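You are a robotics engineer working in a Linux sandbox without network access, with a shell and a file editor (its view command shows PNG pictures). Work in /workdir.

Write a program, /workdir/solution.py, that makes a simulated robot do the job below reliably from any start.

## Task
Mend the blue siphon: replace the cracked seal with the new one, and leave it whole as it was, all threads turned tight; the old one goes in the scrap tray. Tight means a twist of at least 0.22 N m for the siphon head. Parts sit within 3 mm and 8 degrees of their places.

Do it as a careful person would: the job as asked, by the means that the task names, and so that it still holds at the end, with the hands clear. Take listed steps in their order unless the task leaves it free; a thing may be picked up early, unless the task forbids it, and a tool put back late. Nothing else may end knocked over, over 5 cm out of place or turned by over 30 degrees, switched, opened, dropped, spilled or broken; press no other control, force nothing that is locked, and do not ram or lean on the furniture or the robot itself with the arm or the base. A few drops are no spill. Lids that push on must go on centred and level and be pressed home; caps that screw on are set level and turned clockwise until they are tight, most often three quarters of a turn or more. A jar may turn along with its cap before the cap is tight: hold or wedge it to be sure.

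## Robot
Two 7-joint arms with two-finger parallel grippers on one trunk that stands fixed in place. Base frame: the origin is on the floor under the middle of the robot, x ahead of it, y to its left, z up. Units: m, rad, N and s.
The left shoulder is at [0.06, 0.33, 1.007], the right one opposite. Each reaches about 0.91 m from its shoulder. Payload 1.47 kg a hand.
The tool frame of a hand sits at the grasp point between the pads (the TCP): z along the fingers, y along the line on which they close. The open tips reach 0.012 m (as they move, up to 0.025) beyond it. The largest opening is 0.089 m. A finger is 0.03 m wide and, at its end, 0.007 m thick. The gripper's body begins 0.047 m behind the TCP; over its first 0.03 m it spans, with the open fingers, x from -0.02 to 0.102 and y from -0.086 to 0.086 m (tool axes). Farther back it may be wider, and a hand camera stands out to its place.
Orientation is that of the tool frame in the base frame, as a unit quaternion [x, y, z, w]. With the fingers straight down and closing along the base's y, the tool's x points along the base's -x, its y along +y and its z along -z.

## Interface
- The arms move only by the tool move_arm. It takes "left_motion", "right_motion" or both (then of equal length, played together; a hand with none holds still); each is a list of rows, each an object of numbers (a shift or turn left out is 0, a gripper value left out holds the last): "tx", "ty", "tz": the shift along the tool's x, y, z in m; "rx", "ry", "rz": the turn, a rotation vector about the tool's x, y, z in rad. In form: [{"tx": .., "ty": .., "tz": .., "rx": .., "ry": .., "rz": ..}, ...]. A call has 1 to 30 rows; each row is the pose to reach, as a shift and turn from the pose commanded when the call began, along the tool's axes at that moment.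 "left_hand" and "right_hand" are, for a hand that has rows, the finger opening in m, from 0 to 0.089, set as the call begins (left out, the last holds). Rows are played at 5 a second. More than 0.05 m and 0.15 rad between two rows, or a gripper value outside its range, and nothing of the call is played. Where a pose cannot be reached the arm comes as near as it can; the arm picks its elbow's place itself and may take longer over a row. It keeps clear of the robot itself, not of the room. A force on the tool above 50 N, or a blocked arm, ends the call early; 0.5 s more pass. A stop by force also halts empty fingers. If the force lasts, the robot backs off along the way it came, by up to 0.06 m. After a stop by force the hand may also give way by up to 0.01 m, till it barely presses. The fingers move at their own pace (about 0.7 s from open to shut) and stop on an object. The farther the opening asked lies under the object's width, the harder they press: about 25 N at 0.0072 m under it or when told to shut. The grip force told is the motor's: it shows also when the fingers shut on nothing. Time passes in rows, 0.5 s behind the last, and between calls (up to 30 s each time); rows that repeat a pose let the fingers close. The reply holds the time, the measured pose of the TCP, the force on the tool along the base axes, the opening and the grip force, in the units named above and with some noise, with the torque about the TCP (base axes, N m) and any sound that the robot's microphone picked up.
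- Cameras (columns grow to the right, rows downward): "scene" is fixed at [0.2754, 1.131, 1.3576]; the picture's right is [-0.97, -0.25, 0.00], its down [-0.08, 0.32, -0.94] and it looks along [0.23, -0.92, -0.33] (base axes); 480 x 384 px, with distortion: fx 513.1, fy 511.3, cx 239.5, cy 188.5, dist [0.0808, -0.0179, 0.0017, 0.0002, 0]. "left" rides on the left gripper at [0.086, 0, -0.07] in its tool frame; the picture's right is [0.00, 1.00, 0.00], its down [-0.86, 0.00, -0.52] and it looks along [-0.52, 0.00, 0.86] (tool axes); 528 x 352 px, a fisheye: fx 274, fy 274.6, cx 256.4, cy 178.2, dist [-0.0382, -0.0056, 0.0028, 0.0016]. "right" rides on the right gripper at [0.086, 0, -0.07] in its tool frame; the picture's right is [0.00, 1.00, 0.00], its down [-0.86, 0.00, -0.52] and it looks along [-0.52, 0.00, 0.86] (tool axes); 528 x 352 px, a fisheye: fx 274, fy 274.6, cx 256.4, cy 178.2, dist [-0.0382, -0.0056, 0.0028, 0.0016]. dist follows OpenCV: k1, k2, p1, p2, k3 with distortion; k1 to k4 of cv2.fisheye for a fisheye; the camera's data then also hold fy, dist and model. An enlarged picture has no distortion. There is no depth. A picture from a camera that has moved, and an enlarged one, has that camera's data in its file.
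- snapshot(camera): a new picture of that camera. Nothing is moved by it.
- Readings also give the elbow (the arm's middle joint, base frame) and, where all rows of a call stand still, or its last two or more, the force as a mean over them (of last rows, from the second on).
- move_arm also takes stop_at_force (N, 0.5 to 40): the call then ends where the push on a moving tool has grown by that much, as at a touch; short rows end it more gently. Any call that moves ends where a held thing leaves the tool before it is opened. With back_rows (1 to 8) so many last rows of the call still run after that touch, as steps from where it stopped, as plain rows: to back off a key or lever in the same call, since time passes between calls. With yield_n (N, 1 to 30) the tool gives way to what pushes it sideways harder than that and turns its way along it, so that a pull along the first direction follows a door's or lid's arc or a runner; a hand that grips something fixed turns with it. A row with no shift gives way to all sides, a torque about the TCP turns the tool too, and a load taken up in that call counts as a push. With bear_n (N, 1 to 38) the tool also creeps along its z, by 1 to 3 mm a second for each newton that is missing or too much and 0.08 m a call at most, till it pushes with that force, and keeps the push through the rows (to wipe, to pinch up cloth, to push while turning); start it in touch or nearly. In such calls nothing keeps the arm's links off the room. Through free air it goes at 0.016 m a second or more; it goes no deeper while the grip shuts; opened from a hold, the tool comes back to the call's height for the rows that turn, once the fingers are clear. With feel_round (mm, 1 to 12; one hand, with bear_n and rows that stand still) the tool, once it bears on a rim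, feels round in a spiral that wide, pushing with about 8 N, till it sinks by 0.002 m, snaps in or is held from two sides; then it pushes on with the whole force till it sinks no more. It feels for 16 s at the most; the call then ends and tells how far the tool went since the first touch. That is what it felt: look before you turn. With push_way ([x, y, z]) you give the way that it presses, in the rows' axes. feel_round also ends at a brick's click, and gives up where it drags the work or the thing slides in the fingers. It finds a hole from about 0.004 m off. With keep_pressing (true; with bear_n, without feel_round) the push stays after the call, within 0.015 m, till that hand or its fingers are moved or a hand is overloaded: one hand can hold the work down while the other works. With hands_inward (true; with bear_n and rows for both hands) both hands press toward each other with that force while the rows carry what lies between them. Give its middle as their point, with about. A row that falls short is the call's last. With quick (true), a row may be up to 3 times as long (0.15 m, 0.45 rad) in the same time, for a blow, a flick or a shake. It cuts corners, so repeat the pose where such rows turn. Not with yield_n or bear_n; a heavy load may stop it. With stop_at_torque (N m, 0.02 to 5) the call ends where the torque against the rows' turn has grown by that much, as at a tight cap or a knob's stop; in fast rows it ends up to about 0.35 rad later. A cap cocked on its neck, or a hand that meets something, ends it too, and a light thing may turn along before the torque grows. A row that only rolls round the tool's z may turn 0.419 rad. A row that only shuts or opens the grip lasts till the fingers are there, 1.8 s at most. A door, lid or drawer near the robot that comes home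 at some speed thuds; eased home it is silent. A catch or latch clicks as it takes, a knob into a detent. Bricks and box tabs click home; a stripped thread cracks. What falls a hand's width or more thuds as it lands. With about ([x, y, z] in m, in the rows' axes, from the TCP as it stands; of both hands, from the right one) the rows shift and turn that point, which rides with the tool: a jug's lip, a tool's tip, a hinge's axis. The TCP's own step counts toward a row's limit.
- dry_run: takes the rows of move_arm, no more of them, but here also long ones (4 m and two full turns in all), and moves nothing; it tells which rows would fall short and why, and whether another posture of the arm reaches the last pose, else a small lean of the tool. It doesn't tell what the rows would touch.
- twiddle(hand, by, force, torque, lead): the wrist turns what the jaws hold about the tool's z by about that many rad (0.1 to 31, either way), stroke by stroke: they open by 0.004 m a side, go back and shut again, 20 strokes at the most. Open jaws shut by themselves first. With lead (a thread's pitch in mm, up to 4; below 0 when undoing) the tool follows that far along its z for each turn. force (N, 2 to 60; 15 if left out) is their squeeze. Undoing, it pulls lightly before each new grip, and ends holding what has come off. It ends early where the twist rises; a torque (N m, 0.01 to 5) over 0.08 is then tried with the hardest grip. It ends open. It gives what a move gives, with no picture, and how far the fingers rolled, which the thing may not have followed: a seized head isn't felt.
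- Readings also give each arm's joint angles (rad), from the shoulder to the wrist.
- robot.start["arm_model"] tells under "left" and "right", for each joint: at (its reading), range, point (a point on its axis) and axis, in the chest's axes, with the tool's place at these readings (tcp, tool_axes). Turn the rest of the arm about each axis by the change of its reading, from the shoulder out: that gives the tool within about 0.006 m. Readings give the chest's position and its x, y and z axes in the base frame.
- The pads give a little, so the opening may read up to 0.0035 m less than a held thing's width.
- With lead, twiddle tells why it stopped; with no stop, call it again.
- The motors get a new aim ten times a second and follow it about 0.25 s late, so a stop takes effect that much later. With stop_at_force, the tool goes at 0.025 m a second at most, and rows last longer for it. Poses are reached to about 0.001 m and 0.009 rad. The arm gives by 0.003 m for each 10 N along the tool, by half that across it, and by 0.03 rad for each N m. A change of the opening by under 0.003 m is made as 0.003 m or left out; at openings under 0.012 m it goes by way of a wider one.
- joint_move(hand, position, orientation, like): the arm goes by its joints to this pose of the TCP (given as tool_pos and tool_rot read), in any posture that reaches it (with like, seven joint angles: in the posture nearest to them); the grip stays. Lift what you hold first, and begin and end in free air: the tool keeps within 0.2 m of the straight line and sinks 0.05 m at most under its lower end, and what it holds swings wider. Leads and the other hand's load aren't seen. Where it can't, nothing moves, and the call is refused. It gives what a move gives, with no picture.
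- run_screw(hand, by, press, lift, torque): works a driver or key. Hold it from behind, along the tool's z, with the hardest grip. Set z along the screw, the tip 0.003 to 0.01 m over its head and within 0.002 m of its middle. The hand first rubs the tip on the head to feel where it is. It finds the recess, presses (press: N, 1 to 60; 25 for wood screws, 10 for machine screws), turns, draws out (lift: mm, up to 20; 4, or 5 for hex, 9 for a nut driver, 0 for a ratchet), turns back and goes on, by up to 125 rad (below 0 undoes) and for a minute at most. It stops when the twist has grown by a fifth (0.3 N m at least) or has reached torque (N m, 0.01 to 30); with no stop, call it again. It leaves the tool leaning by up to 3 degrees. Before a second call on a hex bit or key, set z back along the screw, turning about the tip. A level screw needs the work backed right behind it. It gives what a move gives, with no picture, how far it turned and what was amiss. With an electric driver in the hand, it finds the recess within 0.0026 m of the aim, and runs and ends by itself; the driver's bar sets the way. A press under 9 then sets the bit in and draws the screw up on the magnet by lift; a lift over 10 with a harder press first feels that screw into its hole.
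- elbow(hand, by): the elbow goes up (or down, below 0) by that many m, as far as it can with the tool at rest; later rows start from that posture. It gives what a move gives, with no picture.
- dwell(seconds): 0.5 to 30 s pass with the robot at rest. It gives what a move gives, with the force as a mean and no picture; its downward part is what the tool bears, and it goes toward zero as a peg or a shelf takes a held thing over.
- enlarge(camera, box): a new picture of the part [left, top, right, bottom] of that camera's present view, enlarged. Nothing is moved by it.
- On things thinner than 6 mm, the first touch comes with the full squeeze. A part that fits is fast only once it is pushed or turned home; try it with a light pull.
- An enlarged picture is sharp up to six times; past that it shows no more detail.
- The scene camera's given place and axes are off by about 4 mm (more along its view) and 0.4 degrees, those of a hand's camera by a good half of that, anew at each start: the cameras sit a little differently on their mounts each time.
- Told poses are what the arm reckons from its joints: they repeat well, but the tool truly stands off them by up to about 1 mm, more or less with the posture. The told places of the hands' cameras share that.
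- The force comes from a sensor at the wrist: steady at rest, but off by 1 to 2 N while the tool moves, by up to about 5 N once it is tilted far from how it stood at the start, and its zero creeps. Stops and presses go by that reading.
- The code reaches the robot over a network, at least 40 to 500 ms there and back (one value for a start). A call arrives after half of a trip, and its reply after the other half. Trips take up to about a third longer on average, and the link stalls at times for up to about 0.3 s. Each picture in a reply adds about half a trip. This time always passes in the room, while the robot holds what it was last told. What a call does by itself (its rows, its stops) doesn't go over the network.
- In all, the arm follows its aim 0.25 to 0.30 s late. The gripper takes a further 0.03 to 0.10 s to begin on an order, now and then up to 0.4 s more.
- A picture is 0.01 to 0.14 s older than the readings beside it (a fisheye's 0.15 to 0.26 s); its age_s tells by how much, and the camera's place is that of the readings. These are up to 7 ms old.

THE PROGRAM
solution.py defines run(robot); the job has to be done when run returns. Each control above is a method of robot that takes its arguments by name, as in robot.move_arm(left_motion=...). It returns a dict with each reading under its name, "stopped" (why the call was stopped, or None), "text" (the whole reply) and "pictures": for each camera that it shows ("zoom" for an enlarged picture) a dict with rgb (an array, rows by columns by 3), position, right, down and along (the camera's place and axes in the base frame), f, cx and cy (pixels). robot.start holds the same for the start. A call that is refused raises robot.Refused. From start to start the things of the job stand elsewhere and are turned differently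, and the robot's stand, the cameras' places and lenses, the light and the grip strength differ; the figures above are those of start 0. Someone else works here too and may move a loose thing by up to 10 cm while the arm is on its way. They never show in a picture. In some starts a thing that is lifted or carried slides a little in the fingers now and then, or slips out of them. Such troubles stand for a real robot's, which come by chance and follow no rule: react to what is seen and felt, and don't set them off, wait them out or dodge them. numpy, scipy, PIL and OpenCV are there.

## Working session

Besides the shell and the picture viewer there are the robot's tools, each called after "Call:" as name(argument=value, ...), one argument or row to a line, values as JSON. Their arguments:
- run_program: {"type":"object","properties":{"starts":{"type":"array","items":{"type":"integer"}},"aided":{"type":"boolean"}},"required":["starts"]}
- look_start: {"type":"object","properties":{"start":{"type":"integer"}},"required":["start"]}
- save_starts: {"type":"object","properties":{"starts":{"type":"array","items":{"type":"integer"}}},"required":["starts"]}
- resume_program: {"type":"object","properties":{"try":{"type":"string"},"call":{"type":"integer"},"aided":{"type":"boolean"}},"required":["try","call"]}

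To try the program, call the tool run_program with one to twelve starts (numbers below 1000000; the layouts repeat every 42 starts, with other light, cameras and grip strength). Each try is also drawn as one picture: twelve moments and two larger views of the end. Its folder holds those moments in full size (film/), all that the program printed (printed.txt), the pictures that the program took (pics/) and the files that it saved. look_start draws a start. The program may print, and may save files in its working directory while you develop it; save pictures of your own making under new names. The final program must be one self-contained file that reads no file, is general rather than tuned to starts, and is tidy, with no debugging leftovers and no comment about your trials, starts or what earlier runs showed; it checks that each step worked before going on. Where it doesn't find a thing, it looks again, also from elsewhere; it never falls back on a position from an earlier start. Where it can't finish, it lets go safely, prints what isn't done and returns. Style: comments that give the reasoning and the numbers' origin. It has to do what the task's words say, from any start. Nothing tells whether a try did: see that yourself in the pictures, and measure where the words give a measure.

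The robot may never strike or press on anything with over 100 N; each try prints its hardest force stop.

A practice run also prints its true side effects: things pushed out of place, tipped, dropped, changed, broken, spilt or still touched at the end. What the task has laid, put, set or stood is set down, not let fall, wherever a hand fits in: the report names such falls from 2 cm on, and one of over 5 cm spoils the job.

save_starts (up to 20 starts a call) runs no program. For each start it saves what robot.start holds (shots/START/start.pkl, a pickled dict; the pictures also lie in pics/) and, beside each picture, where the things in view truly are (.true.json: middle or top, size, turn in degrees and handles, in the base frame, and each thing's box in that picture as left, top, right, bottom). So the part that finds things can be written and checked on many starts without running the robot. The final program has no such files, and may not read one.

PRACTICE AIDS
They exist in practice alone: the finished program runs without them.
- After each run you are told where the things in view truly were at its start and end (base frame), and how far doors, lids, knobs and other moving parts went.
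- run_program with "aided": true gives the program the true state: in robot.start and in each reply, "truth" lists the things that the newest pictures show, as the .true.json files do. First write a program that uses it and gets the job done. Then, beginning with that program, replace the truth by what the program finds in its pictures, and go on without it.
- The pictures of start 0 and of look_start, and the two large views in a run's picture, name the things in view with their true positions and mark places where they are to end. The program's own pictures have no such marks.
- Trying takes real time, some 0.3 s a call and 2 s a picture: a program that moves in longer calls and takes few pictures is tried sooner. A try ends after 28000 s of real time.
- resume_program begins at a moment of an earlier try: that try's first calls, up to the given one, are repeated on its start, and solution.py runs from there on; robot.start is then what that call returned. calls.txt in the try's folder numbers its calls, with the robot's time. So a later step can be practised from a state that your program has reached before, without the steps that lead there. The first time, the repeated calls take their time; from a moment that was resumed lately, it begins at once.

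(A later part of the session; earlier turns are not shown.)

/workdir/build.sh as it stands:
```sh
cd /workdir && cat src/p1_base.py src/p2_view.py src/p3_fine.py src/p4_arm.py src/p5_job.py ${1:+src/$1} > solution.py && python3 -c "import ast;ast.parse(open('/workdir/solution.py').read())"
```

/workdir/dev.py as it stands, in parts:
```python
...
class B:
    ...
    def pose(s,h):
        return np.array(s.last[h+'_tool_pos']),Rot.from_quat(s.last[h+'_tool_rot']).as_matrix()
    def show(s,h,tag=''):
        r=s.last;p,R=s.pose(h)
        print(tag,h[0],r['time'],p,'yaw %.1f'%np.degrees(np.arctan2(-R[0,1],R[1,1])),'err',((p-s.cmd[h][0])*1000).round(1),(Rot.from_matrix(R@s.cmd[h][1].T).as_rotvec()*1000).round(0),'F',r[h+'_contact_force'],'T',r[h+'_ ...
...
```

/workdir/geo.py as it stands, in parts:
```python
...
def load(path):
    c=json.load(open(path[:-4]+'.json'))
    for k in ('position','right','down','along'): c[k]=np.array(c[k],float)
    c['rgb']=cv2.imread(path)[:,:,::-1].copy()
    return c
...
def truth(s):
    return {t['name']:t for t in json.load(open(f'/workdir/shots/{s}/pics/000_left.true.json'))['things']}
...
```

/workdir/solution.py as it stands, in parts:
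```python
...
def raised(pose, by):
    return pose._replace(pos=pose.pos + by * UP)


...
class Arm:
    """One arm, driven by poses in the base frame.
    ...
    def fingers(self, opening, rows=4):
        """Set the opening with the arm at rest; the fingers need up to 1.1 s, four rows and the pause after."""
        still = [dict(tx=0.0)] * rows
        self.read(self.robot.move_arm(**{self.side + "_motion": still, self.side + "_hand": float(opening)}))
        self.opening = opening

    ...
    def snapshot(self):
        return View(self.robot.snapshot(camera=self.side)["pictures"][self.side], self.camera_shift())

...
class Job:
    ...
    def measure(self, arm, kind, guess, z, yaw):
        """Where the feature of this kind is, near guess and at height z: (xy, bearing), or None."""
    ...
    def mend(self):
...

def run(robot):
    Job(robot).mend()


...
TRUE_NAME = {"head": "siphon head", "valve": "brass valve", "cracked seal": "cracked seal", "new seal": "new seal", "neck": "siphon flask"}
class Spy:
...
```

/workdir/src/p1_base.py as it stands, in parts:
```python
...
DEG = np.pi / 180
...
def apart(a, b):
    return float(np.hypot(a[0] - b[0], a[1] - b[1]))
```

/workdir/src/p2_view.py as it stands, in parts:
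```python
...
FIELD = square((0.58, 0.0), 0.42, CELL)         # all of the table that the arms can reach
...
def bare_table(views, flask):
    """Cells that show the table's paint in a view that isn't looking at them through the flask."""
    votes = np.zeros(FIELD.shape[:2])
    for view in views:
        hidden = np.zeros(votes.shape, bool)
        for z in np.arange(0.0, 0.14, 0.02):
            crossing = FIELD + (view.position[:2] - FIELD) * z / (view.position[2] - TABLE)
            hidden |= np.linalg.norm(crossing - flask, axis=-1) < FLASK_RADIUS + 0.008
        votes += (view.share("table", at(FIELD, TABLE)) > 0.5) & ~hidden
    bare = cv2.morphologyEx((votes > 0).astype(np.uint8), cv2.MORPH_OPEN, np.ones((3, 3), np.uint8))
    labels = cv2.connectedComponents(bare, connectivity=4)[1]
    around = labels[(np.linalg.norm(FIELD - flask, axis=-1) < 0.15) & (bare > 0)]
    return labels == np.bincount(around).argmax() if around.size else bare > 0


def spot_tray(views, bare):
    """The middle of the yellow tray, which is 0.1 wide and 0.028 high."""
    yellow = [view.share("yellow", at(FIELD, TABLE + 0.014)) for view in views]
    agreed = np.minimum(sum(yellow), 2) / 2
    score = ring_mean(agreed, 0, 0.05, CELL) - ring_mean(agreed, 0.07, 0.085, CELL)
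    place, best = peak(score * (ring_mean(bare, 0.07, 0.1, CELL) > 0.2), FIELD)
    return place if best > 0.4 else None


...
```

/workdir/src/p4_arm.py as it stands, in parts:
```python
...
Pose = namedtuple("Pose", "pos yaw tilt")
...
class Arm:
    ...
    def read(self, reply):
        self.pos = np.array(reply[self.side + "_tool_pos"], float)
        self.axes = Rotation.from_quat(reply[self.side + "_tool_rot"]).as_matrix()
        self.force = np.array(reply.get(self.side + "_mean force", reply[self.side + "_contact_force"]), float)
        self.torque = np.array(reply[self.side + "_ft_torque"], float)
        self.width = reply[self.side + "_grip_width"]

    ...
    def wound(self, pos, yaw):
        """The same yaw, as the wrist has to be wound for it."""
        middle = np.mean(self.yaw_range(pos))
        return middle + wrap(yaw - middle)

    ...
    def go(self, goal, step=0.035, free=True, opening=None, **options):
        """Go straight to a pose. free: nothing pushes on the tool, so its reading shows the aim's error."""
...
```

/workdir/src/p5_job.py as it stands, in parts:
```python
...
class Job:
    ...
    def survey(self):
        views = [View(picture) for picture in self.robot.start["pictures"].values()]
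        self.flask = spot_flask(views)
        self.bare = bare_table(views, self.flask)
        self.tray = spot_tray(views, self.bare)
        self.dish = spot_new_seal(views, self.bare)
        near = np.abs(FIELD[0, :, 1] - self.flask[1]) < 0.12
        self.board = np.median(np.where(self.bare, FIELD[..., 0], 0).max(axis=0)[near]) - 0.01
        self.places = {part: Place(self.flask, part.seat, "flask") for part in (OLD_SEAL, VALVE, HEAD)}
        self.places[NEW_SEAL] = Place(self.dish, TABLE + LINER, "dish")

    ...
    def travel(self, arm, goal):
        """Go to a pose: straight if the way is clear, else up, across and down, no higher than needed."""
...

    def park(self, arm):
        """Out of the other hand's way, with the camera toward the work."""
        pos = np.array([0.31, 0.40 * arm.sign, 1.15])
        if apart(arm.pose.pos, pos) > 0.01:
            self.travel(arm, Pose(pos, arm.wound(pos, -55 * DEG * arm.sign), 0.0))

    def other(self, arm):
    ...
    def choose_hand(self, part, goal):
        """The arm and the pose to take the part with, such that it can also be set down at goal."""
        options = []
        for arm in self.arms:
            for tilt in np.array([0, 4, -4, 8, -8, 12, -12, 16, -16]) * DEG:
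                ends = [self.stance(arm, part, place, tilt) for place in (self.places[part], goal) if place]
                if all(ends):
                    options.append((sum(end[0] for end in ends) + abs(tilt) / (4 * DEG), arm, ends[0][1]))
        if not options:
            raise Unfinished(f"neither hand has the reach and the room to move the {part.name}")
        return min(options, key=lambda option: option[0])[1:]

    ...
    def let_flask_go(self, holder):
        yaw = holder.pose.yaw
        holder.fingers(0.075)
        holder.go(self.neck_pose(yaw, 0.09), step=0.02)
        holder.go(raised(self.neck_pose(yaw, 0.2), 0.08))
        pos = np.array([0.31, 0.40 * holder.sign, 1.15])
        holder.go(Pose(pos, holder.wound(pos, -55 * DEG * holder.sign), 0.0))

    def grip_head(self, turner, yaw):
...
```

```bash
cd /workdir && python3 - <<'E'
import re
p='src/p2_view.py';s=open(p).read()
s=s.replace("""    bare = cv2.morphologyEx((votes > 0).astype(np.uint8), cv2.MORPH_OPEN, np.ones((3, 3), np.uint8))
""","""    bare = cv2.morphologyEx((votes > 0).astype(np.uint8), cv2.MORPH_OPEN, np.ones((3, 3), np.uint8))
""")
s=s.replace('''def spot_tray(''','''def spot_board(bare):
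    """The x of the instruction board's foot: behind it, only narrow strips of the table show."""
    widths = bare.sum(axis=1)
    rows = np.flatnonzero(widths > 0.4 * widths.max())
    return FIELD[rows[-1], 0, 0] - 0.02          # the board may stand askew by that much


def spot_tray(''')
open(p,'w').write(s)
p='src/p5_job.py';s=open(p).read()
s=s.replace("""        near = np.abs(FIELD[0, :, 1] - self.flask[1]) < 0.12
        self.board = np.median(np.where(self.bare, FIELD[..., 0], 0).max(axis=0)[near]) - 0.01
""","""        self.board = spot_board(self.bare)
""")
s=s.replace("""options.append((sum(end[0] for end in ends) + abs(tilt) / (4 * DEG), arm, ends[0][1]))""","""cost = sum(end[0] for end in ends) + abs(tilt) / (4 * DEG) + (1.5 if self.parked(arm) else 0)
                    options.append((cost, arm, ends[0][1]))""")
s=s.replace('''    def park(self, arm):
        """Out of the other hand's way, with the camera toward the work."""
        pos = np.array([0.31, 0.40 * arm.sign, 1.15])
        if apart(arm.pose.pos, pos) > 0.01:
            self.travel(arm, Pose(pos, arm.wound(pos, -55 * DEG * arm.sign), 0.0))
''','''    @staticmethod
    def rest_pose(arm):
        """Out of the other hand's way, with the camera toward the work."""
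        pos = np.array([0.31, 0.40 * arm.sign, 1.15])
        return Pose(pos, arm.wound(pos, -55 * DEG * arm.sign), 0.0)

    def parked(self, arm):
        return apart(arm.pose.pos, self.rest_pose(arm).pos) < 0.01

    def park(self, arm):
        if not self.parked(arm):
            self.travel(arm, self.rest_pose(arm))
''')
s=s.replace("""        pos = np.array([0.31, 0.40 * holder.sign, 1.15])
        holder.go(Pose(pos, holder.wound(pos, -55 * DEG * holder.sign), 0.0))
""","""        holder.go(self.rest_pose(holder))
""")
open(p,'w').write(s)
E
sh build.sh hooks_v1.py && python3 t2.py | awk '{printf "%s %s | ", $1,$3} /no |neither/{print}'
```

```text
0 b0.82 | 1 b0.72 | 2 b0.82 | 3 b0.82 | 4 b0.72 | 5 b0.85 | 6 b0.83 | 7 b0.76 | 8 b0.86 | 9 b0.72 | 10 b0.73 | 11 b0.87 | 12 b0.78 | 13 b0.80 | 14 b0.84 | 15 b0.75 | 16 b0.74 | 17 b0.86 | 18 b0.79 | 19 b0.80 | 20 b0.76 | 21 b0.88 | 22 b0.80 | 23 b0.78 | 24 b0.81 | 25 b0.88 | 26 b0.86 | 27 b0.76 | 28 b0.87 | 29 b0.86 | 30 b0.82 | 31 b0.90 | 32 b0.79 | 33 b0.84 | 34 b0.87 | 35 b0.86 | 36 b0.73 | 37 b0.94 | 38 b0.73 | 39 b0.86 | 40 b0.87 | 41 b0.81 | 
```

Call:
run_program(
  starts=[3,13],
  aided=true,
)

```text
start 3: the program ran to its end; ended at 363 s after 206 calls; force stops 0; side effects: none; picture: runs/014_start3/film.png
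truly, at the start (base frame, m): siphon flask middle [0.525, -0.004, 0.829], turned -96.0 degrees; new seal middle [0.655, -0.091, 0.753], turned -58.0 degrees; siphon head middle [0.525, -0.004, 0.938], turned -96.0 degrees; scrap top [0.69, 0.105, 0.744], turned -90.0 degrees; grate bar middle [0.484, -0.33, 0.757], turned 0.0 degrees
truly, at the end (base frame, m): siphon flask middle [0.524, -0.004, 0.829], turned -95.0 degrees; new seal middle [0.524, -0.005, 0.92], turned -51.0 degrees; brass valve middle [0.558, 0.147, 0.75], turned -67.0 degrees; siphon head middle [0.491, -0.144, 0.775], turned -149.0 degrees; cracked seal middle [0.695, 0.104, 0.753], turned -100.0 degrees; scrap top [0.69, 0.105, 0.744], turned -90.0 degrees; scrap tray middle [0.69, 0.105, 0.754], turned -90.0 degrees; spares dish middle [0.655, -0.091, 0.746], turned -58.0 degrees; siphon leaflet middle [0.927, -0.052, 0.873], turned -91.0 degrees
 y -95.0 t 0 off [0. 0.]  fl -95.0
121 l cracked seal hover yaw 214 tilt 0 [0.524, -0.004, 0.92] y -95.0 t 0 off [0. 0.]  fl -95.0
125 l cracked seal gripped yaw 214 tilt 0 [0.524, -0.004, 0.92] y -96.0 t 0 off [0. 0.]  intool [-0.1  0.  25.2] w 0.0271 fl -95.0
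128 l cracked seal lifted yaw 214 tilt 0 [0.524, -0.004, 0.959] y -96.0 t 0 off [0. 0.]  intool [ 0.  -0.1 26. ] w 0.0276 fl -95.0
131 l cracked seal carried yaw 210 tilt 0 [0.695, 0.104, 0.791] y -100.0 t 1 off [-1. -0.]  intool [-0.1 -0.9 26.1] w 0.0271 fl -95.0
   put cracked seal on tray stopped True short by 1.0 xy err [0.5 0.6] [-0.61 -0.1   0.06]
138 l cracked seal left yaw 210 tilt 0 [0.695, 0.104, 0.753] y -100.0 t 0 off [-1. -0.]  fl -95.0
143 r new seal top yaw -130 tilt 0 [0.655, -0.091, 0.753] y -58.0 t 0 off [-5.  1.]  fl -95.0
146 r new seal top yaw -310 tilt 0 [0.655, -0.091, 0.753] y -58.0 t 0 off [-5.  1.]  fl -95.0
148 r new seal hover yaw -308 tilt 0 [0.655, -0.091, 0.753] y -58.0 t 0 off [0. 0.]  fl -95.0
152 r new seal gripped yaw -308 tilt 0 [0.656, -0.091, 0.753] y -57.0 t 0 off [1. 0.]  intool [-0.4 -0.6 25.1] w 0.0276 fl -95.0
155 r new seal lifted yaw -308 tilt 0 [0.655, -0.091, 0.793] y -57.0 t 0 off [0. 0.]  intool [ 0.  -0.1 25. ] w 0.0276 fl -95.0
158 r neck top yaw -297 tilt 0 [0.524, -0.004, 0.829] y -95.0 t 0 off [0. 0.]  fl -95.0
160 r new seal carried yaw -305 tilt 0 [0.524, -0.004, 0.959] y -51.0 t 0 off [0. 0.]  intool [ 0.4 -0.1 25. ] w 0.0276 fl -95.0
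   put new seal on flask stopped True short by 0.7 xy err [ 0.1 -0.3] [-0.32 -0.27 -0.06]
167 r new seal left yaw -305 tilt 0 [0.524, -0.005, 0.92] y -51.0 t 0 off [ 0. -1.]  fl -95.0
170 r valve top yaw -228 tilt 0 [0.558, 0.147, 0.75] y -67.0 t 91 off [18. 11.]  fl -95.0
172 r valve top yaw -228 tilt 0 [0.558, 0.147, 0.75] y -67.0 t 91 off [0. 0.]  fl -95.0
174 r valve hover yaw -226 tilt 0 [0.558, 0.147, 0.75] y -67.0 t 91 off [0. 0.]  fl -95.0
181 r valve top yaw -228 tilt 0 [0.558, 0.146, 0.75] y -67.0 t 91 off [ 0. -1.]  fl -95.0
183 r valve hover yaw -226 tilt 0 [0.558, 0.146, 0.75] y -67.0 t 91 off [0. 0.]  fl -95.0
190 r valve top yaw -228 tilt 0 [0.558, 0.147, 0.75] y -67.0 t 91 off [0. 1.]  fl -95.0
192 r valve hover yaw -226 tilt 0 [0.558, 0.147, 0.75] y -67.0 t 91 off [0. 0.]  fl -95.0
199 r valve top yaw -228 tilt 0 [0.558, 0.147, 0.75] y -67.0 t 91 off [0. 0.]  fl -95.0
201 r valve hover yaw -226 tilt 0 [0.558, 0.147, 0.75] y -67.0 t 91 off [0. 0.]  fl -95.0
UNFINISHED the valve could not be taken

start 13: the program ran to its end; ended at 504 s after 307 calls; force stops 0; side effects: none; picture: runs/014_start13/film.png
truly, at the start (base frame, m): siphon flask middle [0.501, 0.158, 0.829], turned -84.0 degrees; new seal middle [0.49, -0.067, 0.753], turned -88.0 degrees; siphon head middle [0.501, 0.157, 0.938], turned -84.0 degrees; scrap top [0.64, 0.155, 0.744], turned -90.0 degrees; spares dish middle [0.49, -0.067, 0.746], turned -88.0 degrees; grate bar middle [0.434, -0.28, 0.757], turned 0.0 degrees; grate bar middle [0.47, -0.28, 0.757], turned 0.0 degrees
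truly, at the end (base frame, m): siphon flask middle [0.501, 0.157, 0.829], turned -84.0 degrees; brass valve middle [0.501, 0.158, 0.935], turned -66.0 degrees; siphon head middle [0.501, 0.157, 0.938], turned -85.0 degrees; cracked seal middle [0.645, 0.151, 0.753], turned -80.0 degrees; scrap top [0.64, 0.155, 0.744], turned -90.0 degrees; firebrick middle [0.428, -0.433, 0.751], turned 0.0 degrees; grate bar middle [0.434, -0.28, 0.757], turned 0.0 degrees; firebrick middle [0.428, -0.519, 0.751], turned 0.0 degrees; grate bar middle [0.47, -0.28, 0.757], turned 0.0 degrees
aw 281 tilt 0 [0.4, -0.01, 0.752] y -71.0 t 0 off [-24. -69.] NOT IN VIEW fl -84.0
174 l valve top yaw 283 tilt 0 [0.4, -0.01, 0.752] y -71.0 t 0 off [0. 0.]  fl -84.0
176 l valve hover yaw 155 tilt 0 [0.4, -0.01, 0.752] y -71.0 t 0 off [0. 0.]  fl -84.0
180 l valve gripped yaw 155 tilt 0 [0.399, -0.01, 0.753] y -71.0 t 0 off [-1.  0.]  intool [-0.3  0.  20.4] w 0.0208 fl -84.0
183 l valve lifted yaw 155 tilt 0 [0.4, -0.01, 0.793] y -71.0 t 0 off [0. 0.]  intool [-0.1 -0.1 21.1] w 0.0208 fl -84.0
185 l new seal top yaw 157 tilt 0 [0.501, 0.158, 0.92] y -86.0 t 0 off [0. 0.]  fl -84.0
187 l valve carried yaw 159 tilt 0 [0.501, 0.157, 0.975] y -67.0 t 0 off [ 0. -1.]  intool [-0.4  0.2 21.6] w 0.0208 fl -84.0
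   put valve on flask stopped True short by -0.1 xy err [0.3 0.1] [-0.08 -0.25  0.32]
194 l valve left yaw 159 tilt 0 [0.502, 0.158, 0.936] y -67.0 t 0 off [1. 0.]  fl -84.0
198 l head top yaw 157 tilt 0 [0.649, -0.021, 0.775] y -47.0 t 0 off [ 1. -1.]  fl -84.0
201 l head hover yaw 133 tilt 0 [0.649, -0.021, 0.775] y -47.0 t 0 off [0. 0.]  fl -84.0
205 l head gripped yaw 133 tilt 0 [0.648, -0.02, 0.775] y -47.0 t 0 off [-1.  1.]  intool [-1.8 -0.   8. ] w 0.0488 fl -84.0
208 l head lifted yaw 133 tilt 0 [0.648, -0.02, 0.814] y -47.0 t 0 off [-1.  1.]  intool [-1.5 -0.3  7.8] w 0.0488 fl -84.0
212 l valve top yaw 87 tilt 0 [0.502, 0.158, 0.936] y -67.0 t 0 off [1. 0.]  fl -84.0
216 l head carried yaw 90 tilt 0 [0.502, 0.16, 1.001] y -90.0 t 0 off [0. 2.]  intool [-1.4  0.2  7.8] w 0.0488 fl -84.0
   put head on flask stopped True short by 6.9 xy err [-0.5  0.3] [-0.09 -0.25  0.33]
223 l head left yaw 90 tilt 0 [0.501, 0.157, 0.947] y -92.0 t 0 off [-1. -1.]  fl -84.0
225 l head top yaw 87 tilt 0 [0.501, 0.157, 0.947] y -92.0 t 0 off [-1. -1.]  fl -84.0
229 l head top yaw 87 tilt 0 [0.501, 0.157, 0.947] y -92.0 t 0 off [0. 0.]  fl -84.0
234 l head top yaw 87 tilt 0 [0.501, 0.157, 0.947] y -92.0 t 0 off [0. 0.]  fl -84.0
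   turned 277 [0.08 0.02 0.03] None
   turned 457 [0.1  0.   0.06] None
   turned 637 [ 0.06 -0.02  0.06] None
   turned 817 [0.03 0.02 0.02] None
   turned 997 [-0.02 -0.01  0.01] None
  ! 297 left stopped in row 10 (left hand): the torque grew by the amount asked; the commanded pose is now the measured one []
   turned 1073 [ 0.09 -0.05 -0.12] stopped in row 10 (left hand): the torque grew by the amount asked; the commanded pose is now the measured one
305 l head top yaw 97 tilt 0 [0.501, 0.157, 0.938] y -85.0 t 0 off [0. 0.]  fl -84.0
```

```bash
cd /workdir && head -24 runs/014_start3/printed.txt | cut -c1-170; echo; head -42 runs/014_start13/printed.txt | cut -c1-170 | tail -30; ls runs/014_start3 | tr '\n' ' '
```

```text
6 l head top yaw 183 tilt 0 [0.525, -0.004, 0.938] y -96.0 t 0 off [-7. -4.]  fl -96.0
9 l head top yaw 3 tilt 0 [0.525, -0.004, 0.938] y -96.0 t 0 off [-7. -4.]  fl -96.0
13 l head top yaw 2 tilt 0 [0.525, -0.004, 0.938] y -96.0 t 0 off [0. 0.]  fl -96.0
18 l head top yaw 2 tilt 0 [0.525, -0.004, 0.938] y -96.0 t 0 off [0. 0.]  fl -96.0
81 l head gripped yaw 303 tilt 0 [0.525, -0.004, 0.951] y -57.0 t 0 off [0. 0.]  intool [-0.3  0.4  8.1] w 0.0488 fl -96.0
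86 l head carried yaw 212 tilt 0 [0.491, -0.144, 0.81] y -148.0 t 0 off [-1. -0.]  intool [-1.2 -0.8 27.4] w 0.0488 fl -95.0
   put head on table stopped True short by 19.2 xy err [-0.8  0.2] [-0.57 -0.28  0.02]
93 l head left yaw 212 tilt 0 [0.491, -0.144, 0.775] y -149.0 t 0 off [-1. -0.]  fl -95.0
97 l valve top yaw 212 tilt 0 [0.524, -0.004, 0.935] y -96.0 t 0 off [-1.  0.]  fl -95.0
99 l valve hover yaw 214 tilt 0 [0.524, -0.004, 0.935] y -96.0 t 0 off [0. 0.]  fl -95.0
103 l valve gripped yaw 214 tilt 0 [0.524, -0.005, 0.936] y -96.0 t 0 off [ 0. -1.]  intool [-0.6  0.3 20.6] w 0.0207 fl -95.0
106 l valve lifted yaw 214 tilt 0 [0.524, -0.004, 0.975] y -96.0 t 0 off [0. 0.]  intool [-0.   0.  21.6] w 0.0207 fl -95.0
109 l valve carried yaw 218 tilt 0 [0.54, 0.136, 0.792] y -92.0 t 0 off [-0. -0.]  intool [ 0.  -0.4 21.2] w 0.0207 fl -95.0
   put valve on table stopped True short by 11.3 xy err [ 0.8 -0.1] [-0.67 -0.46  0.68]
115 l valve left yaw 218 tilt 0 [0.558, 0.147, 0.75] y -67.0 t 91 off [18. 11.]  fl -95.0
119 l cracked seal top yaw 212 tilt 0 [0.524, -0.004, 0.92] y -95.0 t 0 off [0. 0.]  fl -95.0
121 l cracked seal hover yaw 214 tilt 0 [0.524, -0.004, 0.92] y -95.0 t 0 off [0. 0.]  fl -95.0
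125 l cracked seal gripped yaw 214 tilt 0 [0.524, -0.004, 0.92] y -96.0 t 0 off [0. 0.]  intool [-0.1  0.  25.2] w 0.0271 fl -95.0
128 l cracked seal lifted yaw 214 tilt 0 [0.524, -0.004, 0.959] y -96.0 t 0 off [0. 0.]  intool [ 0.  -0.1 26. ] w 0.0276 fl -95.0
131 l cracked seal carried yaw 210 tilt 0 [0.695, 0.104, 0.791] y -100.0 t 1 off [-1. -0.]  intool [-0.1 -0.9 26.1] w 0.0271 fl -95.0
   put cracked seal on tray stopped True short by 1.0 xy err [0.5 0.6] [-0.61 -0.1   0.06]
138 l cracked seal left yaw 210 tilt 0 [0.695, 0.104, 0.753] y -100.0 t 0 off [-1. -0.]  fl -95.0
143 r new seal top yaw -130 tilt 0 [0.655, -0.091, 0.753] y -58.0 t 0 off [-5.  1.]  fl -95.0
146 r new seal top yaw -310 tilt 0 [0.655, -0.091, 0.753] y -58.0 t 0 off [-5.  1.]  fl -95.0

109 l valve carried yaw 283 tilt 0 [0.425, 0.059, 0.791] y -109.0 t 0 off [ 1. -1.]  intool [-1.1  0.2 22.2] w 0.0208 fl -84.0
   put valve on table stopped True short by 0.6 xy err [-0.3 -0. ] [-0.12 -0.2   0.52]
116 l valve left yaw 283 tilt 0 [0.424, 0.059, 0.752] y -109.0 t 0 off [-0. -1.]  fl -84.0
119 l cracked seal top yaw 277 tilt 0 [0.501, 0.158, 0.92] y -84.0 t 0 off [0. 0.]  fl -84.0
121 l cracked seal hover yaw 279 tilt 0 [0.501, 0.158, 0.92] y -84.0 t 0 off [0. 0.]  fl -84.0
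125 l cracked seal gripped yaw 279 tilt 0 [0.501, 0.157, 0.92] y -84.0 t 0 off [ 0. -1.]  intool [-1.5 -0.  25. ] w 0.0264 fl -84.0
128 l cracked seal lifted yaw 279 tilt 0 [0.501, 0.157, 0.96] y -84.0 t 0 off [ 0. -1.]  intool [-1.1 -0.1 24.6] w 0.0264 fl -84.0
131 l cracked seal carried yaw 283 tilt 0 [0.644, 0.151, 0.793] y -79.0 t 0 off [-0. -1.]  intool [-1.1  0.2 24.7] w 0.0264 fl -84.0
   put cracked seal on tray stopped True short by 0.3 xy err [0.2 0.4] [-0.19 -0.31  0.25]
138 l cracked seal left yaw 283 tilt 0 [0.645, 0.151, 0.753] y -80.0 t 0 off [ 1. -1.]  fl -84.0
143 l new seal top yaw 285 tilt 0 [0.49, -0.067, 0.753] y -88.0 t 0 off [-2.  1.]  fl -84.0
145 l new seal hover yaw 287 tilt 0 [0.49, -0.067, 0.753] y -88.0 t 0 off [0. 0.]  fl -84.0
149 l new seal gripped yaw 287 tilt 0 [0.491, -0.067, 0.753] y -88.0 t 0 off [1. 0.]  intool [ 0.3 -0.  24.5] w 0.026 fl -84.0
152 l new seal lifted yaw 287 tilt 0 [0.49, -0.066, 0.793] y -88.0 t 0 off [0. 1.]  intool [ 0.8  0.  24.6] w 0.026 fl -84.0
154 l neck top yaw 287 tilt 0 [0.501, 0.158, 0.829] y -84.0 t 0 off [0. 0.]  fl -84.0
156 l new seal carried yaw 289 tilt 0 [0.5, 0.159, 0.96] y -86.0 t 0 off [-1.  1.]  intool [ 0.9 -0.  24. ] w 0.026 fl -84.0
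   put new seal on flask stopped True short by -0.1 xy err [-0.1  0. ] [-0.32 -0.36  0.42]
163 l new seal left yaw 289 tilt 0 [0.501, 0.158, 0.92] y -86.0 t 0 off [0. 0.]  fl -84.0
166 l valve top yaw 281 tilt 0 [0.424, 0.059, 0.752] y -109.0 t 0 off [-0. -1.]  fl -84.0
168 l valve hover yaw 283 tilt 0 [0.4, -0.01, 0.753] y -71.0 t 0 off [-24. -69.]  fl -84.0
170 l valve top yaw 281 tilt 0 [0.4, -0.01, 0.752] y -71.0 t 0 off [-24. -69.] NOT IN VIEW fl -84.0
174 l valve top yaw 283 tilt 0 [0.4, -0.01, 0.752] y -71.0 t 0 off [0. 0.]  fl -84.0
176 l valve hover yaw 155 tilt 0 [0.4, -0.01, 0.752] y -71.0 t 0 off [0. 0.]  fl -84.0
180 l valve gripped yaw 155 tilt 0 [0.399, -0.01, 0.753] y -71.0 t 0 off [-1.  0.]  intool [-0.3  0.  20.4] w 0.0208 fl -84.0
183 l valve lifted yaw 155 tilt 0 [0.4, -0.01, 0.793] y -71.0 t 0 off [0. 0.]  intool [-0.1 -0.1 21.1] w 0.0208 fl -84.0
185 l new seal top yaw 157 tilt 0 [0.501, 0.158, 0.92] y -86.0 t 0 off [0. 0.]  fl -84.0
187 l valve carried yaw 159 tilt 0 [0.501, 0.157, 0.975] y -67.0 t 0 off [ 0. -1.]  intool [-0.4  0.2 21.6] w 0.0208 fl -84.0
   put valve on flask stopped True short by -0.1 xy err [0.3 0.1] [-0.08 -0.25  0.32]
194 l valve left yaw 159 tilt 0 [0.502, 0.158, 0.936] y -67.0 t 0 off [1. 0.]  fl -84.0
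198 l head top yaw 157 tilt 0 [0.649, -0.021, 0.775] y -47.0 t 0 off [ 1. -1.]  fl -84.0
calls.txt film film.png looks.json moves.txt pics printed.txt solution.py 
```

View /workdir/runs/014_start13/film.png

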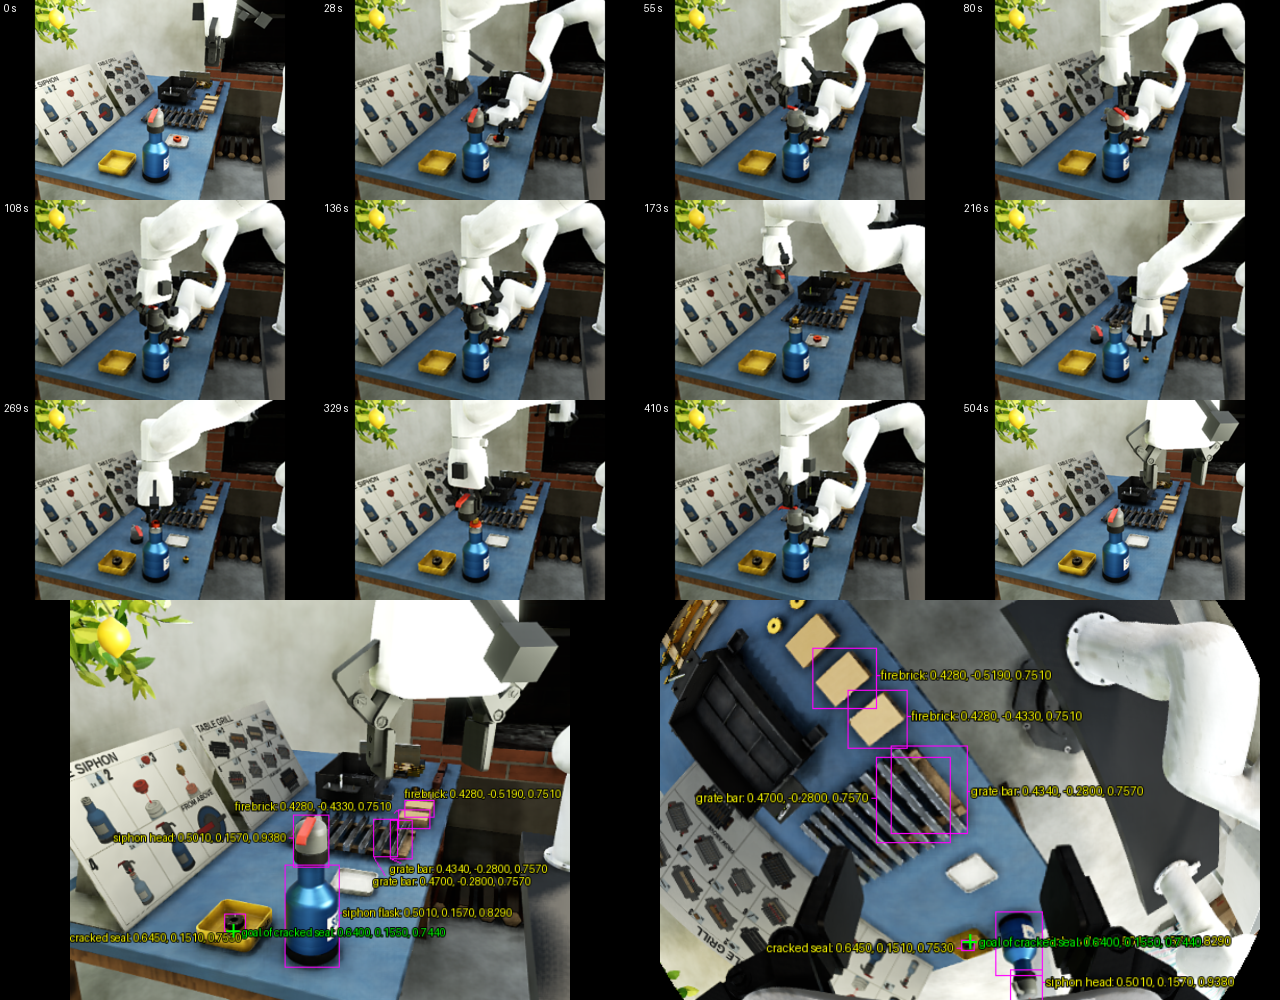

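```bash
cd /workdir && awk '$1>=82 && $1<=92 || $1>=108 && $1<=114' runs/014_start3/moves.txt | sed 's/ q\[.*el\[[^]]*\]//' | cut -c1-200; echo; awk '$1>=215 && $1<=222|| $1>=296 && $1<=299' runs/014_start13/moves.txt | sed 's/ q\[.*el\[[^]]*\]//'| cut -c1-200; echo; awk '$1>=10 && $1<=27' runs/014_start13/moves.txt | cut -c1-250; python3 -c "
import json,numpy as np
L=json.load(open('runs/014_start13/looks.json'))
print([np.round(np.array(l['rel'])*1000,1).tolist() for l in L if l['rel']][::3])"
```

```text
82 t182.4 l n10 [0.5253, -0.004, 1.0052] yaw -57.2 tilt 0.1 F[-0.4, -0.4, -1.1] T[0.05, -0.06, 0.0] w0.0488 27.6  []
83 t183.5 l n1 [0.5248, -0.0039, 1.0164] yaw -57.2 tilt 0.1 F[-0.2, -0.1, -1.0] T[0.02, -0.02, 0.01] w0.0488 28.4  []
84 t186.7 l n12 [0.4917, -0.1447, 1.0177] yaw -147.6 tilt 0.0 F[-0.5, -0.2, -0.9] T[0.03, -0.06, 0.0] w0.0488 28.2  []
85 t189.1 l n8 [0.4924, -0.144, 0.8374] yaw -147.5 tilt -0.0 F[-0.3, -0.2, -0.5] T[0.01, -0.06, 0.0] w0.0488 27.6  []
87 t191.5 l n7 [0.4919, -0.1437, 0.8066] yaw -147.5 tilt 0.0 F[-0.1, -0.3, -0.9] T[0.03, -0.01, 0.0] w0.0488 27.5  []
88 t192.9 l n3 [0.4925, -0.1444, 0.8011] yaw -147.5 tilt 0.0 F[-0.3, 0.0, 0.1] T[0.03, -0.03, 0.01] w0.0488 27.9 stopped in row 3 (left hand): the force on the tool changed by as much as was as []
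89 t194.4 l n24 [0.4912, -0.1438, 0.8012] yaw -148.0 tilt 0.0 F[-0.4, -0.3, 0.1] T[0.03, -0.06, 0.01] w0.0488 28.3 stopped in row 4 (left hand): the force on the tool changed by as much as was as []
90 t195.8 l n3 [0.4912, -0.1438, 0.8012] yaw -148.0 tilt 0.0 F[-0.7, -0.2, 0.0] T[0.01, -0.06, 0.0] w0.0488 27.5  []
91 t197.5 l n4 [0.4912, -0.1438, 0.8012] yaw -148.0 tilt 0.0 F[-0.6, -0.2, -0.1] T[0.03, -0.08, 0.01] w0.0764 0.1  []
92 t199.2 l n5 [0.4929, -0.1435, 0.8468] yaw -147.5 tilt -0.0 F[-0.3, -0.1, -0.2] T[0.01, -0.05, 0.0] w0.0764 0.0  []
108 t219.4 l n5 [0.5402, 0.1357, 0.8132] yaw -142.1 tilt 0.1 F[-0.4, -0.1, -0.4] T[0.02, -0.05, -0.01] w0.0207 28.2  []
110 t221.2 l n4 [0.5405, 0.1357, 0.799] yaw -142.1 tilt 0.1 F[-0.3, -0.1, 0.2] T[0.01, -0.04, 0.0] w0.012 0.0 stopped in row 4 (left hand): the held thing left the tool; the commanded pose i []
111 t225.6 l n30 [0.5408, 0.1359, 0.7848] yaw -142.1 tilt 0.1 F[-0.6, -0.5, 0.7] T[0.03, -0.05, 0.01] w0.012 0.0 stopped in row 18 (left hand): the force on the tool changed by as much as was a []
112 t227.0 l n3 [0.5408, 0.136, 0.7848] yaw -142.1 tilt 0.1 F[-0.7, -0.5, 0.6] T[0.03, -0.06, 0.0] w0.012 0.1  []
113 t228.7 l n4 [0.5399, 0.1354, 0.7847] yaw -142.1 tilt 0.1 F[-0.3, 0.0, -0.2] T[-0.01, -0.04, 0.01] w0.0373 0.1  []
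114 t230.2 l n3 [0.5398, 0.1365, 0.8136] yaw -142.1 tilt -0.0 F[-0.5, -0.1, 0.0] T[0.01, -0.07, 0.01] w0.0373 0.1  []

215 t332.5 l n1 [0.5022, 0.1586, 1.0088] yaw 89.9 tilt 0.2 F[-0.2, -0.3, -0.9] T[0.06, -0.04, 0.01] w0.0488 26.8  []
217 t334.6 l n7 [0.5015, 0.1576, 0.9787] yaw 89.9 tilt 0.1 F[-0.3, 0.0, -0.6] T[0.0, -0.06, 0.01] w0.0488 27.1  []
218 t335.8 l n3 [0.5021, 0.1577, 0.9653] yaw 89.9 tilt 0.2 F[0.0, -0.4, -0.8] T[0.05, -0.02, 0.01] w0.0488 27.3  []
219 t338.0 l n16 [0.5015, 0.1583, 0.9609] yaw 89.9 tilt 0.1 F[0.2, -0.2, 0.3] T[0.03, 0.0, 0.01] w0.0488 26.9 stopped in row 8 (left hand): the force on the tool changed by as much as was as []
220 t340.0 l n3 [0.5016, 0.1583, 0.9609] yaw 89.9 tilt 0.1 F[-0.2, -0.2, 0.3] T[0.05, -0.01, 0.02] w0.0488 26.6  []
221 t341.8 l n4 [0.5018, 0.1582, 0.9599] yaw 89.9 tilt 0.1 F[-0.2, -0.2, 0.2] T[0.03, -0.04, 0.01] w0.0764 0.0  []
222 t343.6 l n6 [0.502, 0.1577, 1.0183] yaw 90.2 tilt -0.1 F[-0.3, 0.0, 0.0] T[0.0, -0.06, 0.0] w0.0764 0.1  []
296 t482.1 l n1 [0.5015, 0.1573, 0.9465] yaw 170.9 tilt -0.1 F[0.4, 2.0, 2.9] T[0.2, -0.04, -0.01] w0.0488 27.0  []
297 t485.0 l n10 [0.5011, 0.157, 0.9461] yaw 94.8 tilt 0.2 F[0.4, 0.5, 1.1] T[0.09, -0.05, -0.12] w0.0488 26.8 stopped in row 10 (left hand): the torque grew by the amount asked; the commande []
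298 t486.8 l n4 [0.5011, 0.1569, 0.9461] yaw 95.2 tilt 0.2 F[0.0, -0.3, 0.2] T[0.05, -0.01, 0.01] w0.0764 0.1  []
299 t488.0 l n3 [0.5009, 0.1575, 1.0059] yaw 95.2 tilt 0.2 F[-0.1, -0.2, 0.0] T[0.04, -0.02, 0.01] w0.0764 0.0  []

10 t26.1 r n13 [0.4582, -0.0416, 0.9654] yaw 78.0 tilt -89.9 F[1.1, -0.6, 0.4] T[-0.05, 0.0, 0.18] w0.0748 0.0 q[-0.028, 0.101, 0.204, 2.527, 1.901, 1.367, 0.478] el[0.141, -0.3219, 1.2929]  []
11 t27.5 r n4 [0.4816, 0.067, 0.8842] yaw 78.0 tilt -90.0 F[1.1, -0.7, 0.4] T[-0.05, 0.02, 0.16] w0.0748 0.1 q[0.138, 0.499, 0.305, 2.264, 2.115, 1.232, 0.258] el[0.24, -0.2891, 1.24]  []
12 t28.2 l n1 [0.5551, 0.1638, 1.0201] yaw 6.8 tilt -0.3 F[0.1, 0.4, -0.2] T[-0.04, 0.01, 0.0] w0.076 0.0 q[0.351, 0.147, -0.028, 1.71, 0.002, 1.279, -2.702] el[0.15, 0.299, 1.289]  []
14 t29.1 r n1 [0.4854, 0.0851, 0.8849] yaw 77.9 tilt -89.9 F[1.0, -0.6, 0.3] T[-0.03, 0.0, 0.15] w0.0748 0.1 q[0.164, 0.52, 0.321, 2.222, 2.145, 1.197, 0.26] el[0.2439, -0.2831, 1.2358]  []
15 t32.7 r n15 [0.5003, 0.1541, 0.8854] yaw 77.9 tilt -90.1 F[0.9, -0.4, 0.4] T[-0.05, 0.0, 0.13] w0.0748 0.1 q[0.269, 0.637, 0.363, 2.026, 2.229, 1.08, 0.248] el[0.2611, -0.255, 1.213]  []
16 t34.5 r n4 [0.5004, 0.1538, 0.8853] yaw 77.8 tilt -90.1 F[1.8, 0.0, 0.2] T[0.06, -0.11, 0.03] w0.042 26.8 q[0.269, 0.635, 0.363, 2.028, 2.229, 1.08, 0.248] el[0.261, -0.256, 1.2139]  []
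17 t35.3 l n1 [0.555, 0.1633, 1.0202] yaw 6.8 tilt -0.2 F[-0.1, -0.1, 0.1] T[0.01, -0.01, 0.0] w0.076 0.0 q[0.351, 0.148, -0.028, 1.71, 0.003, 1.279, -2.702] el[0.15, 0.299, 1.289]  []
19 t36.4 l n2 [0.5011, 0.1572, 1.0046] yaw 6.4 tilt -0.2 F[0.0, 0.0, -0.1] T[0.0, 0.0, 0.0] w0.076 0.1 q[0.375, -0.012, 0.0, 1.946, -0.002, 1.203, -2.655] el[0.1059, 0.3121, 1.301]  []
20 t39.4 l n12 [0.5013, 0.1585, 1.0046] yaw 96.0 tilt 0.2 F[0.1, -0.1, -0.2] T[0.01, 0.01, 0.01] w0.076 0.1 q[0.354, -0.009, 0.014, 1.943, 0.003, 1.21, -1.098] el[0.1069, 0.312, 1.3]  []
21 t41.8 l n9 [0.5013, 0.158, 0.9654] yaw 96.0 tilt 0.2 F[0.0, -0.1, 0.1] T[0.01, -0.02, 0.02] w0.076 0.1 q[0.353, 0.017, 0.017, 2.026, 0.003, 1.098, -1.098] el[0.1139, 0.309, 1.2991]  []
22 t43.4 l n5 [0.5006, 0.1578, 0.9447] yaw 96.0 tilt -0.3 F[-0.1, -0.2, 0.2] T[0.03, -0.02, 0.01] w0.076 0.1 q[0.354, 0.04, 0.019, 2.059, -0.005, 1.051, -1.089] el[0.1201, 0.3071, 1.298]  []
23 t45.2 l n4 [0.5007, 0.1578, 0.946] yaw 96.0 tilt -0.3 F[-0.6, 0.3, 2.6] T[0.0, -0.11, 0.06] w0.0488 27.0 q[0.354, 0.037, 0.019, 2.059, -0.005, 1.049, -1.087] el[0.119, 0.307, 1.2979]  []
24 t48.8 l n15 [0.5007, 0.1578, 0.9469] yaw -144.5 tilt -0.1 F[-1.1, 0.1, 3.4] T[0.05, 0.01, -0.03] w0.0488 27.1 q[0.368, 0.031, 0.003, 2.063, 0.002, 1.045, 0.99] el[0.118, 0.308, 1.2981]  []
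25 t52.1 l n14 [0.5006, 0.1579, 0.9479] yaw -33.4 tilt -0.1 F[-0.3, 0.0, 2.8] T[0.05, -0.01, -0.04] w0.0488 27.1 q[0.382, 0.03, -0.01, 2.063, 0.0, 1.047, 2.93] el[0.1171, 0.3081, 1.2979]  []
26 t53.7 l n4 [0.5008, 0.1578, 0.947] yaw -33.4 tilt -0.1 F[0.0, -0.1, 0.1] T[0.01, 0.0, 0.01] w0.0764 0.0 q[0.382, 0.031, -0.01, 2.065, 0.0, 1.045, 2.93] el[0.117, 0.3072, 1.298]  []
27 t55.1 l n4 [0.5006, 0.1581, 1.0066] yaw -33.4 tilt 0.0 F[-0.3, -0.3, 0.0] T[0.05, -0.04, 0.0] w0.0764 0.0 q[0.379, -0.012, -0.007, 1.941, 0.0, 1.213, 2.93] el[0.1059, 0.3122, 1.3011]  []
[[86.1, 0.5, -70.3], [85.2, -0.6, -70.0], [85.0, 0.0, -70.3], [85.1, -0.3, -70.1], [85.3, 0.5, -70.1], [85.1, 0.2, -70.0], [84.7, 0.2, -70.1], [85.1, 0.2, -70.3], [84.9, 0.1, -70.7], [85.3, 0.5, -70.0], [86.6, 0.3, -70.2], [86.4, 0.1, -70.5], [86.3, 0.3, -70.2], [86.1, 0.4, -70.3], [86.0, -0.3, -70.6], [86.4, -0.3, -70.3]]
```

```bash
cd /workdir
python3 - <<'E'
p='src/hooks_v1.py';s=open(p).read()
s=s[:s.index('def run(robot):')]+'''
class Dropped(Exception): pass
_play=Arm.play
def play(self, poses, opening=None, **o):
    st=_play(self, poses, opening, **o)
    if self.load and (self.width < self.load.width - 0.0045 or "left the tool" in (st or "")):
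        raise Dropped(self)
    return st
Arm.play=play
def run(robot):
    j=Job(Spy(robot))
    try:
        j.mend()
    except Unfinished as e:
        print("UNFINISHED", e)
    except Dropped as e:
        arm=e.args[0]; part=arm.load; arm.load=None; r=j.robot
        print("DROPPED", part.name, "call", r.n, "at", arm.pos, "w", arm.width)
        arm.go(raised(arm.pose,0.05)); arm.fingers(0.06)
        j.park(arm)
        for c in ("left","right","scene"): r.snapshot(camera=c)
        t=r.truth[TRUE_NAME[part.name]]; print("  lies", t)
        if t["centre"][2]>0.7:
            j.measure(arm, part, np.array(t["centre"][:2]), t["centre"][2]+0.01, arm.pose.yaw)
'''
open(p,'w').write(s)
E
sh build.sh hooks_v1.py
```

```text
(no output)
```

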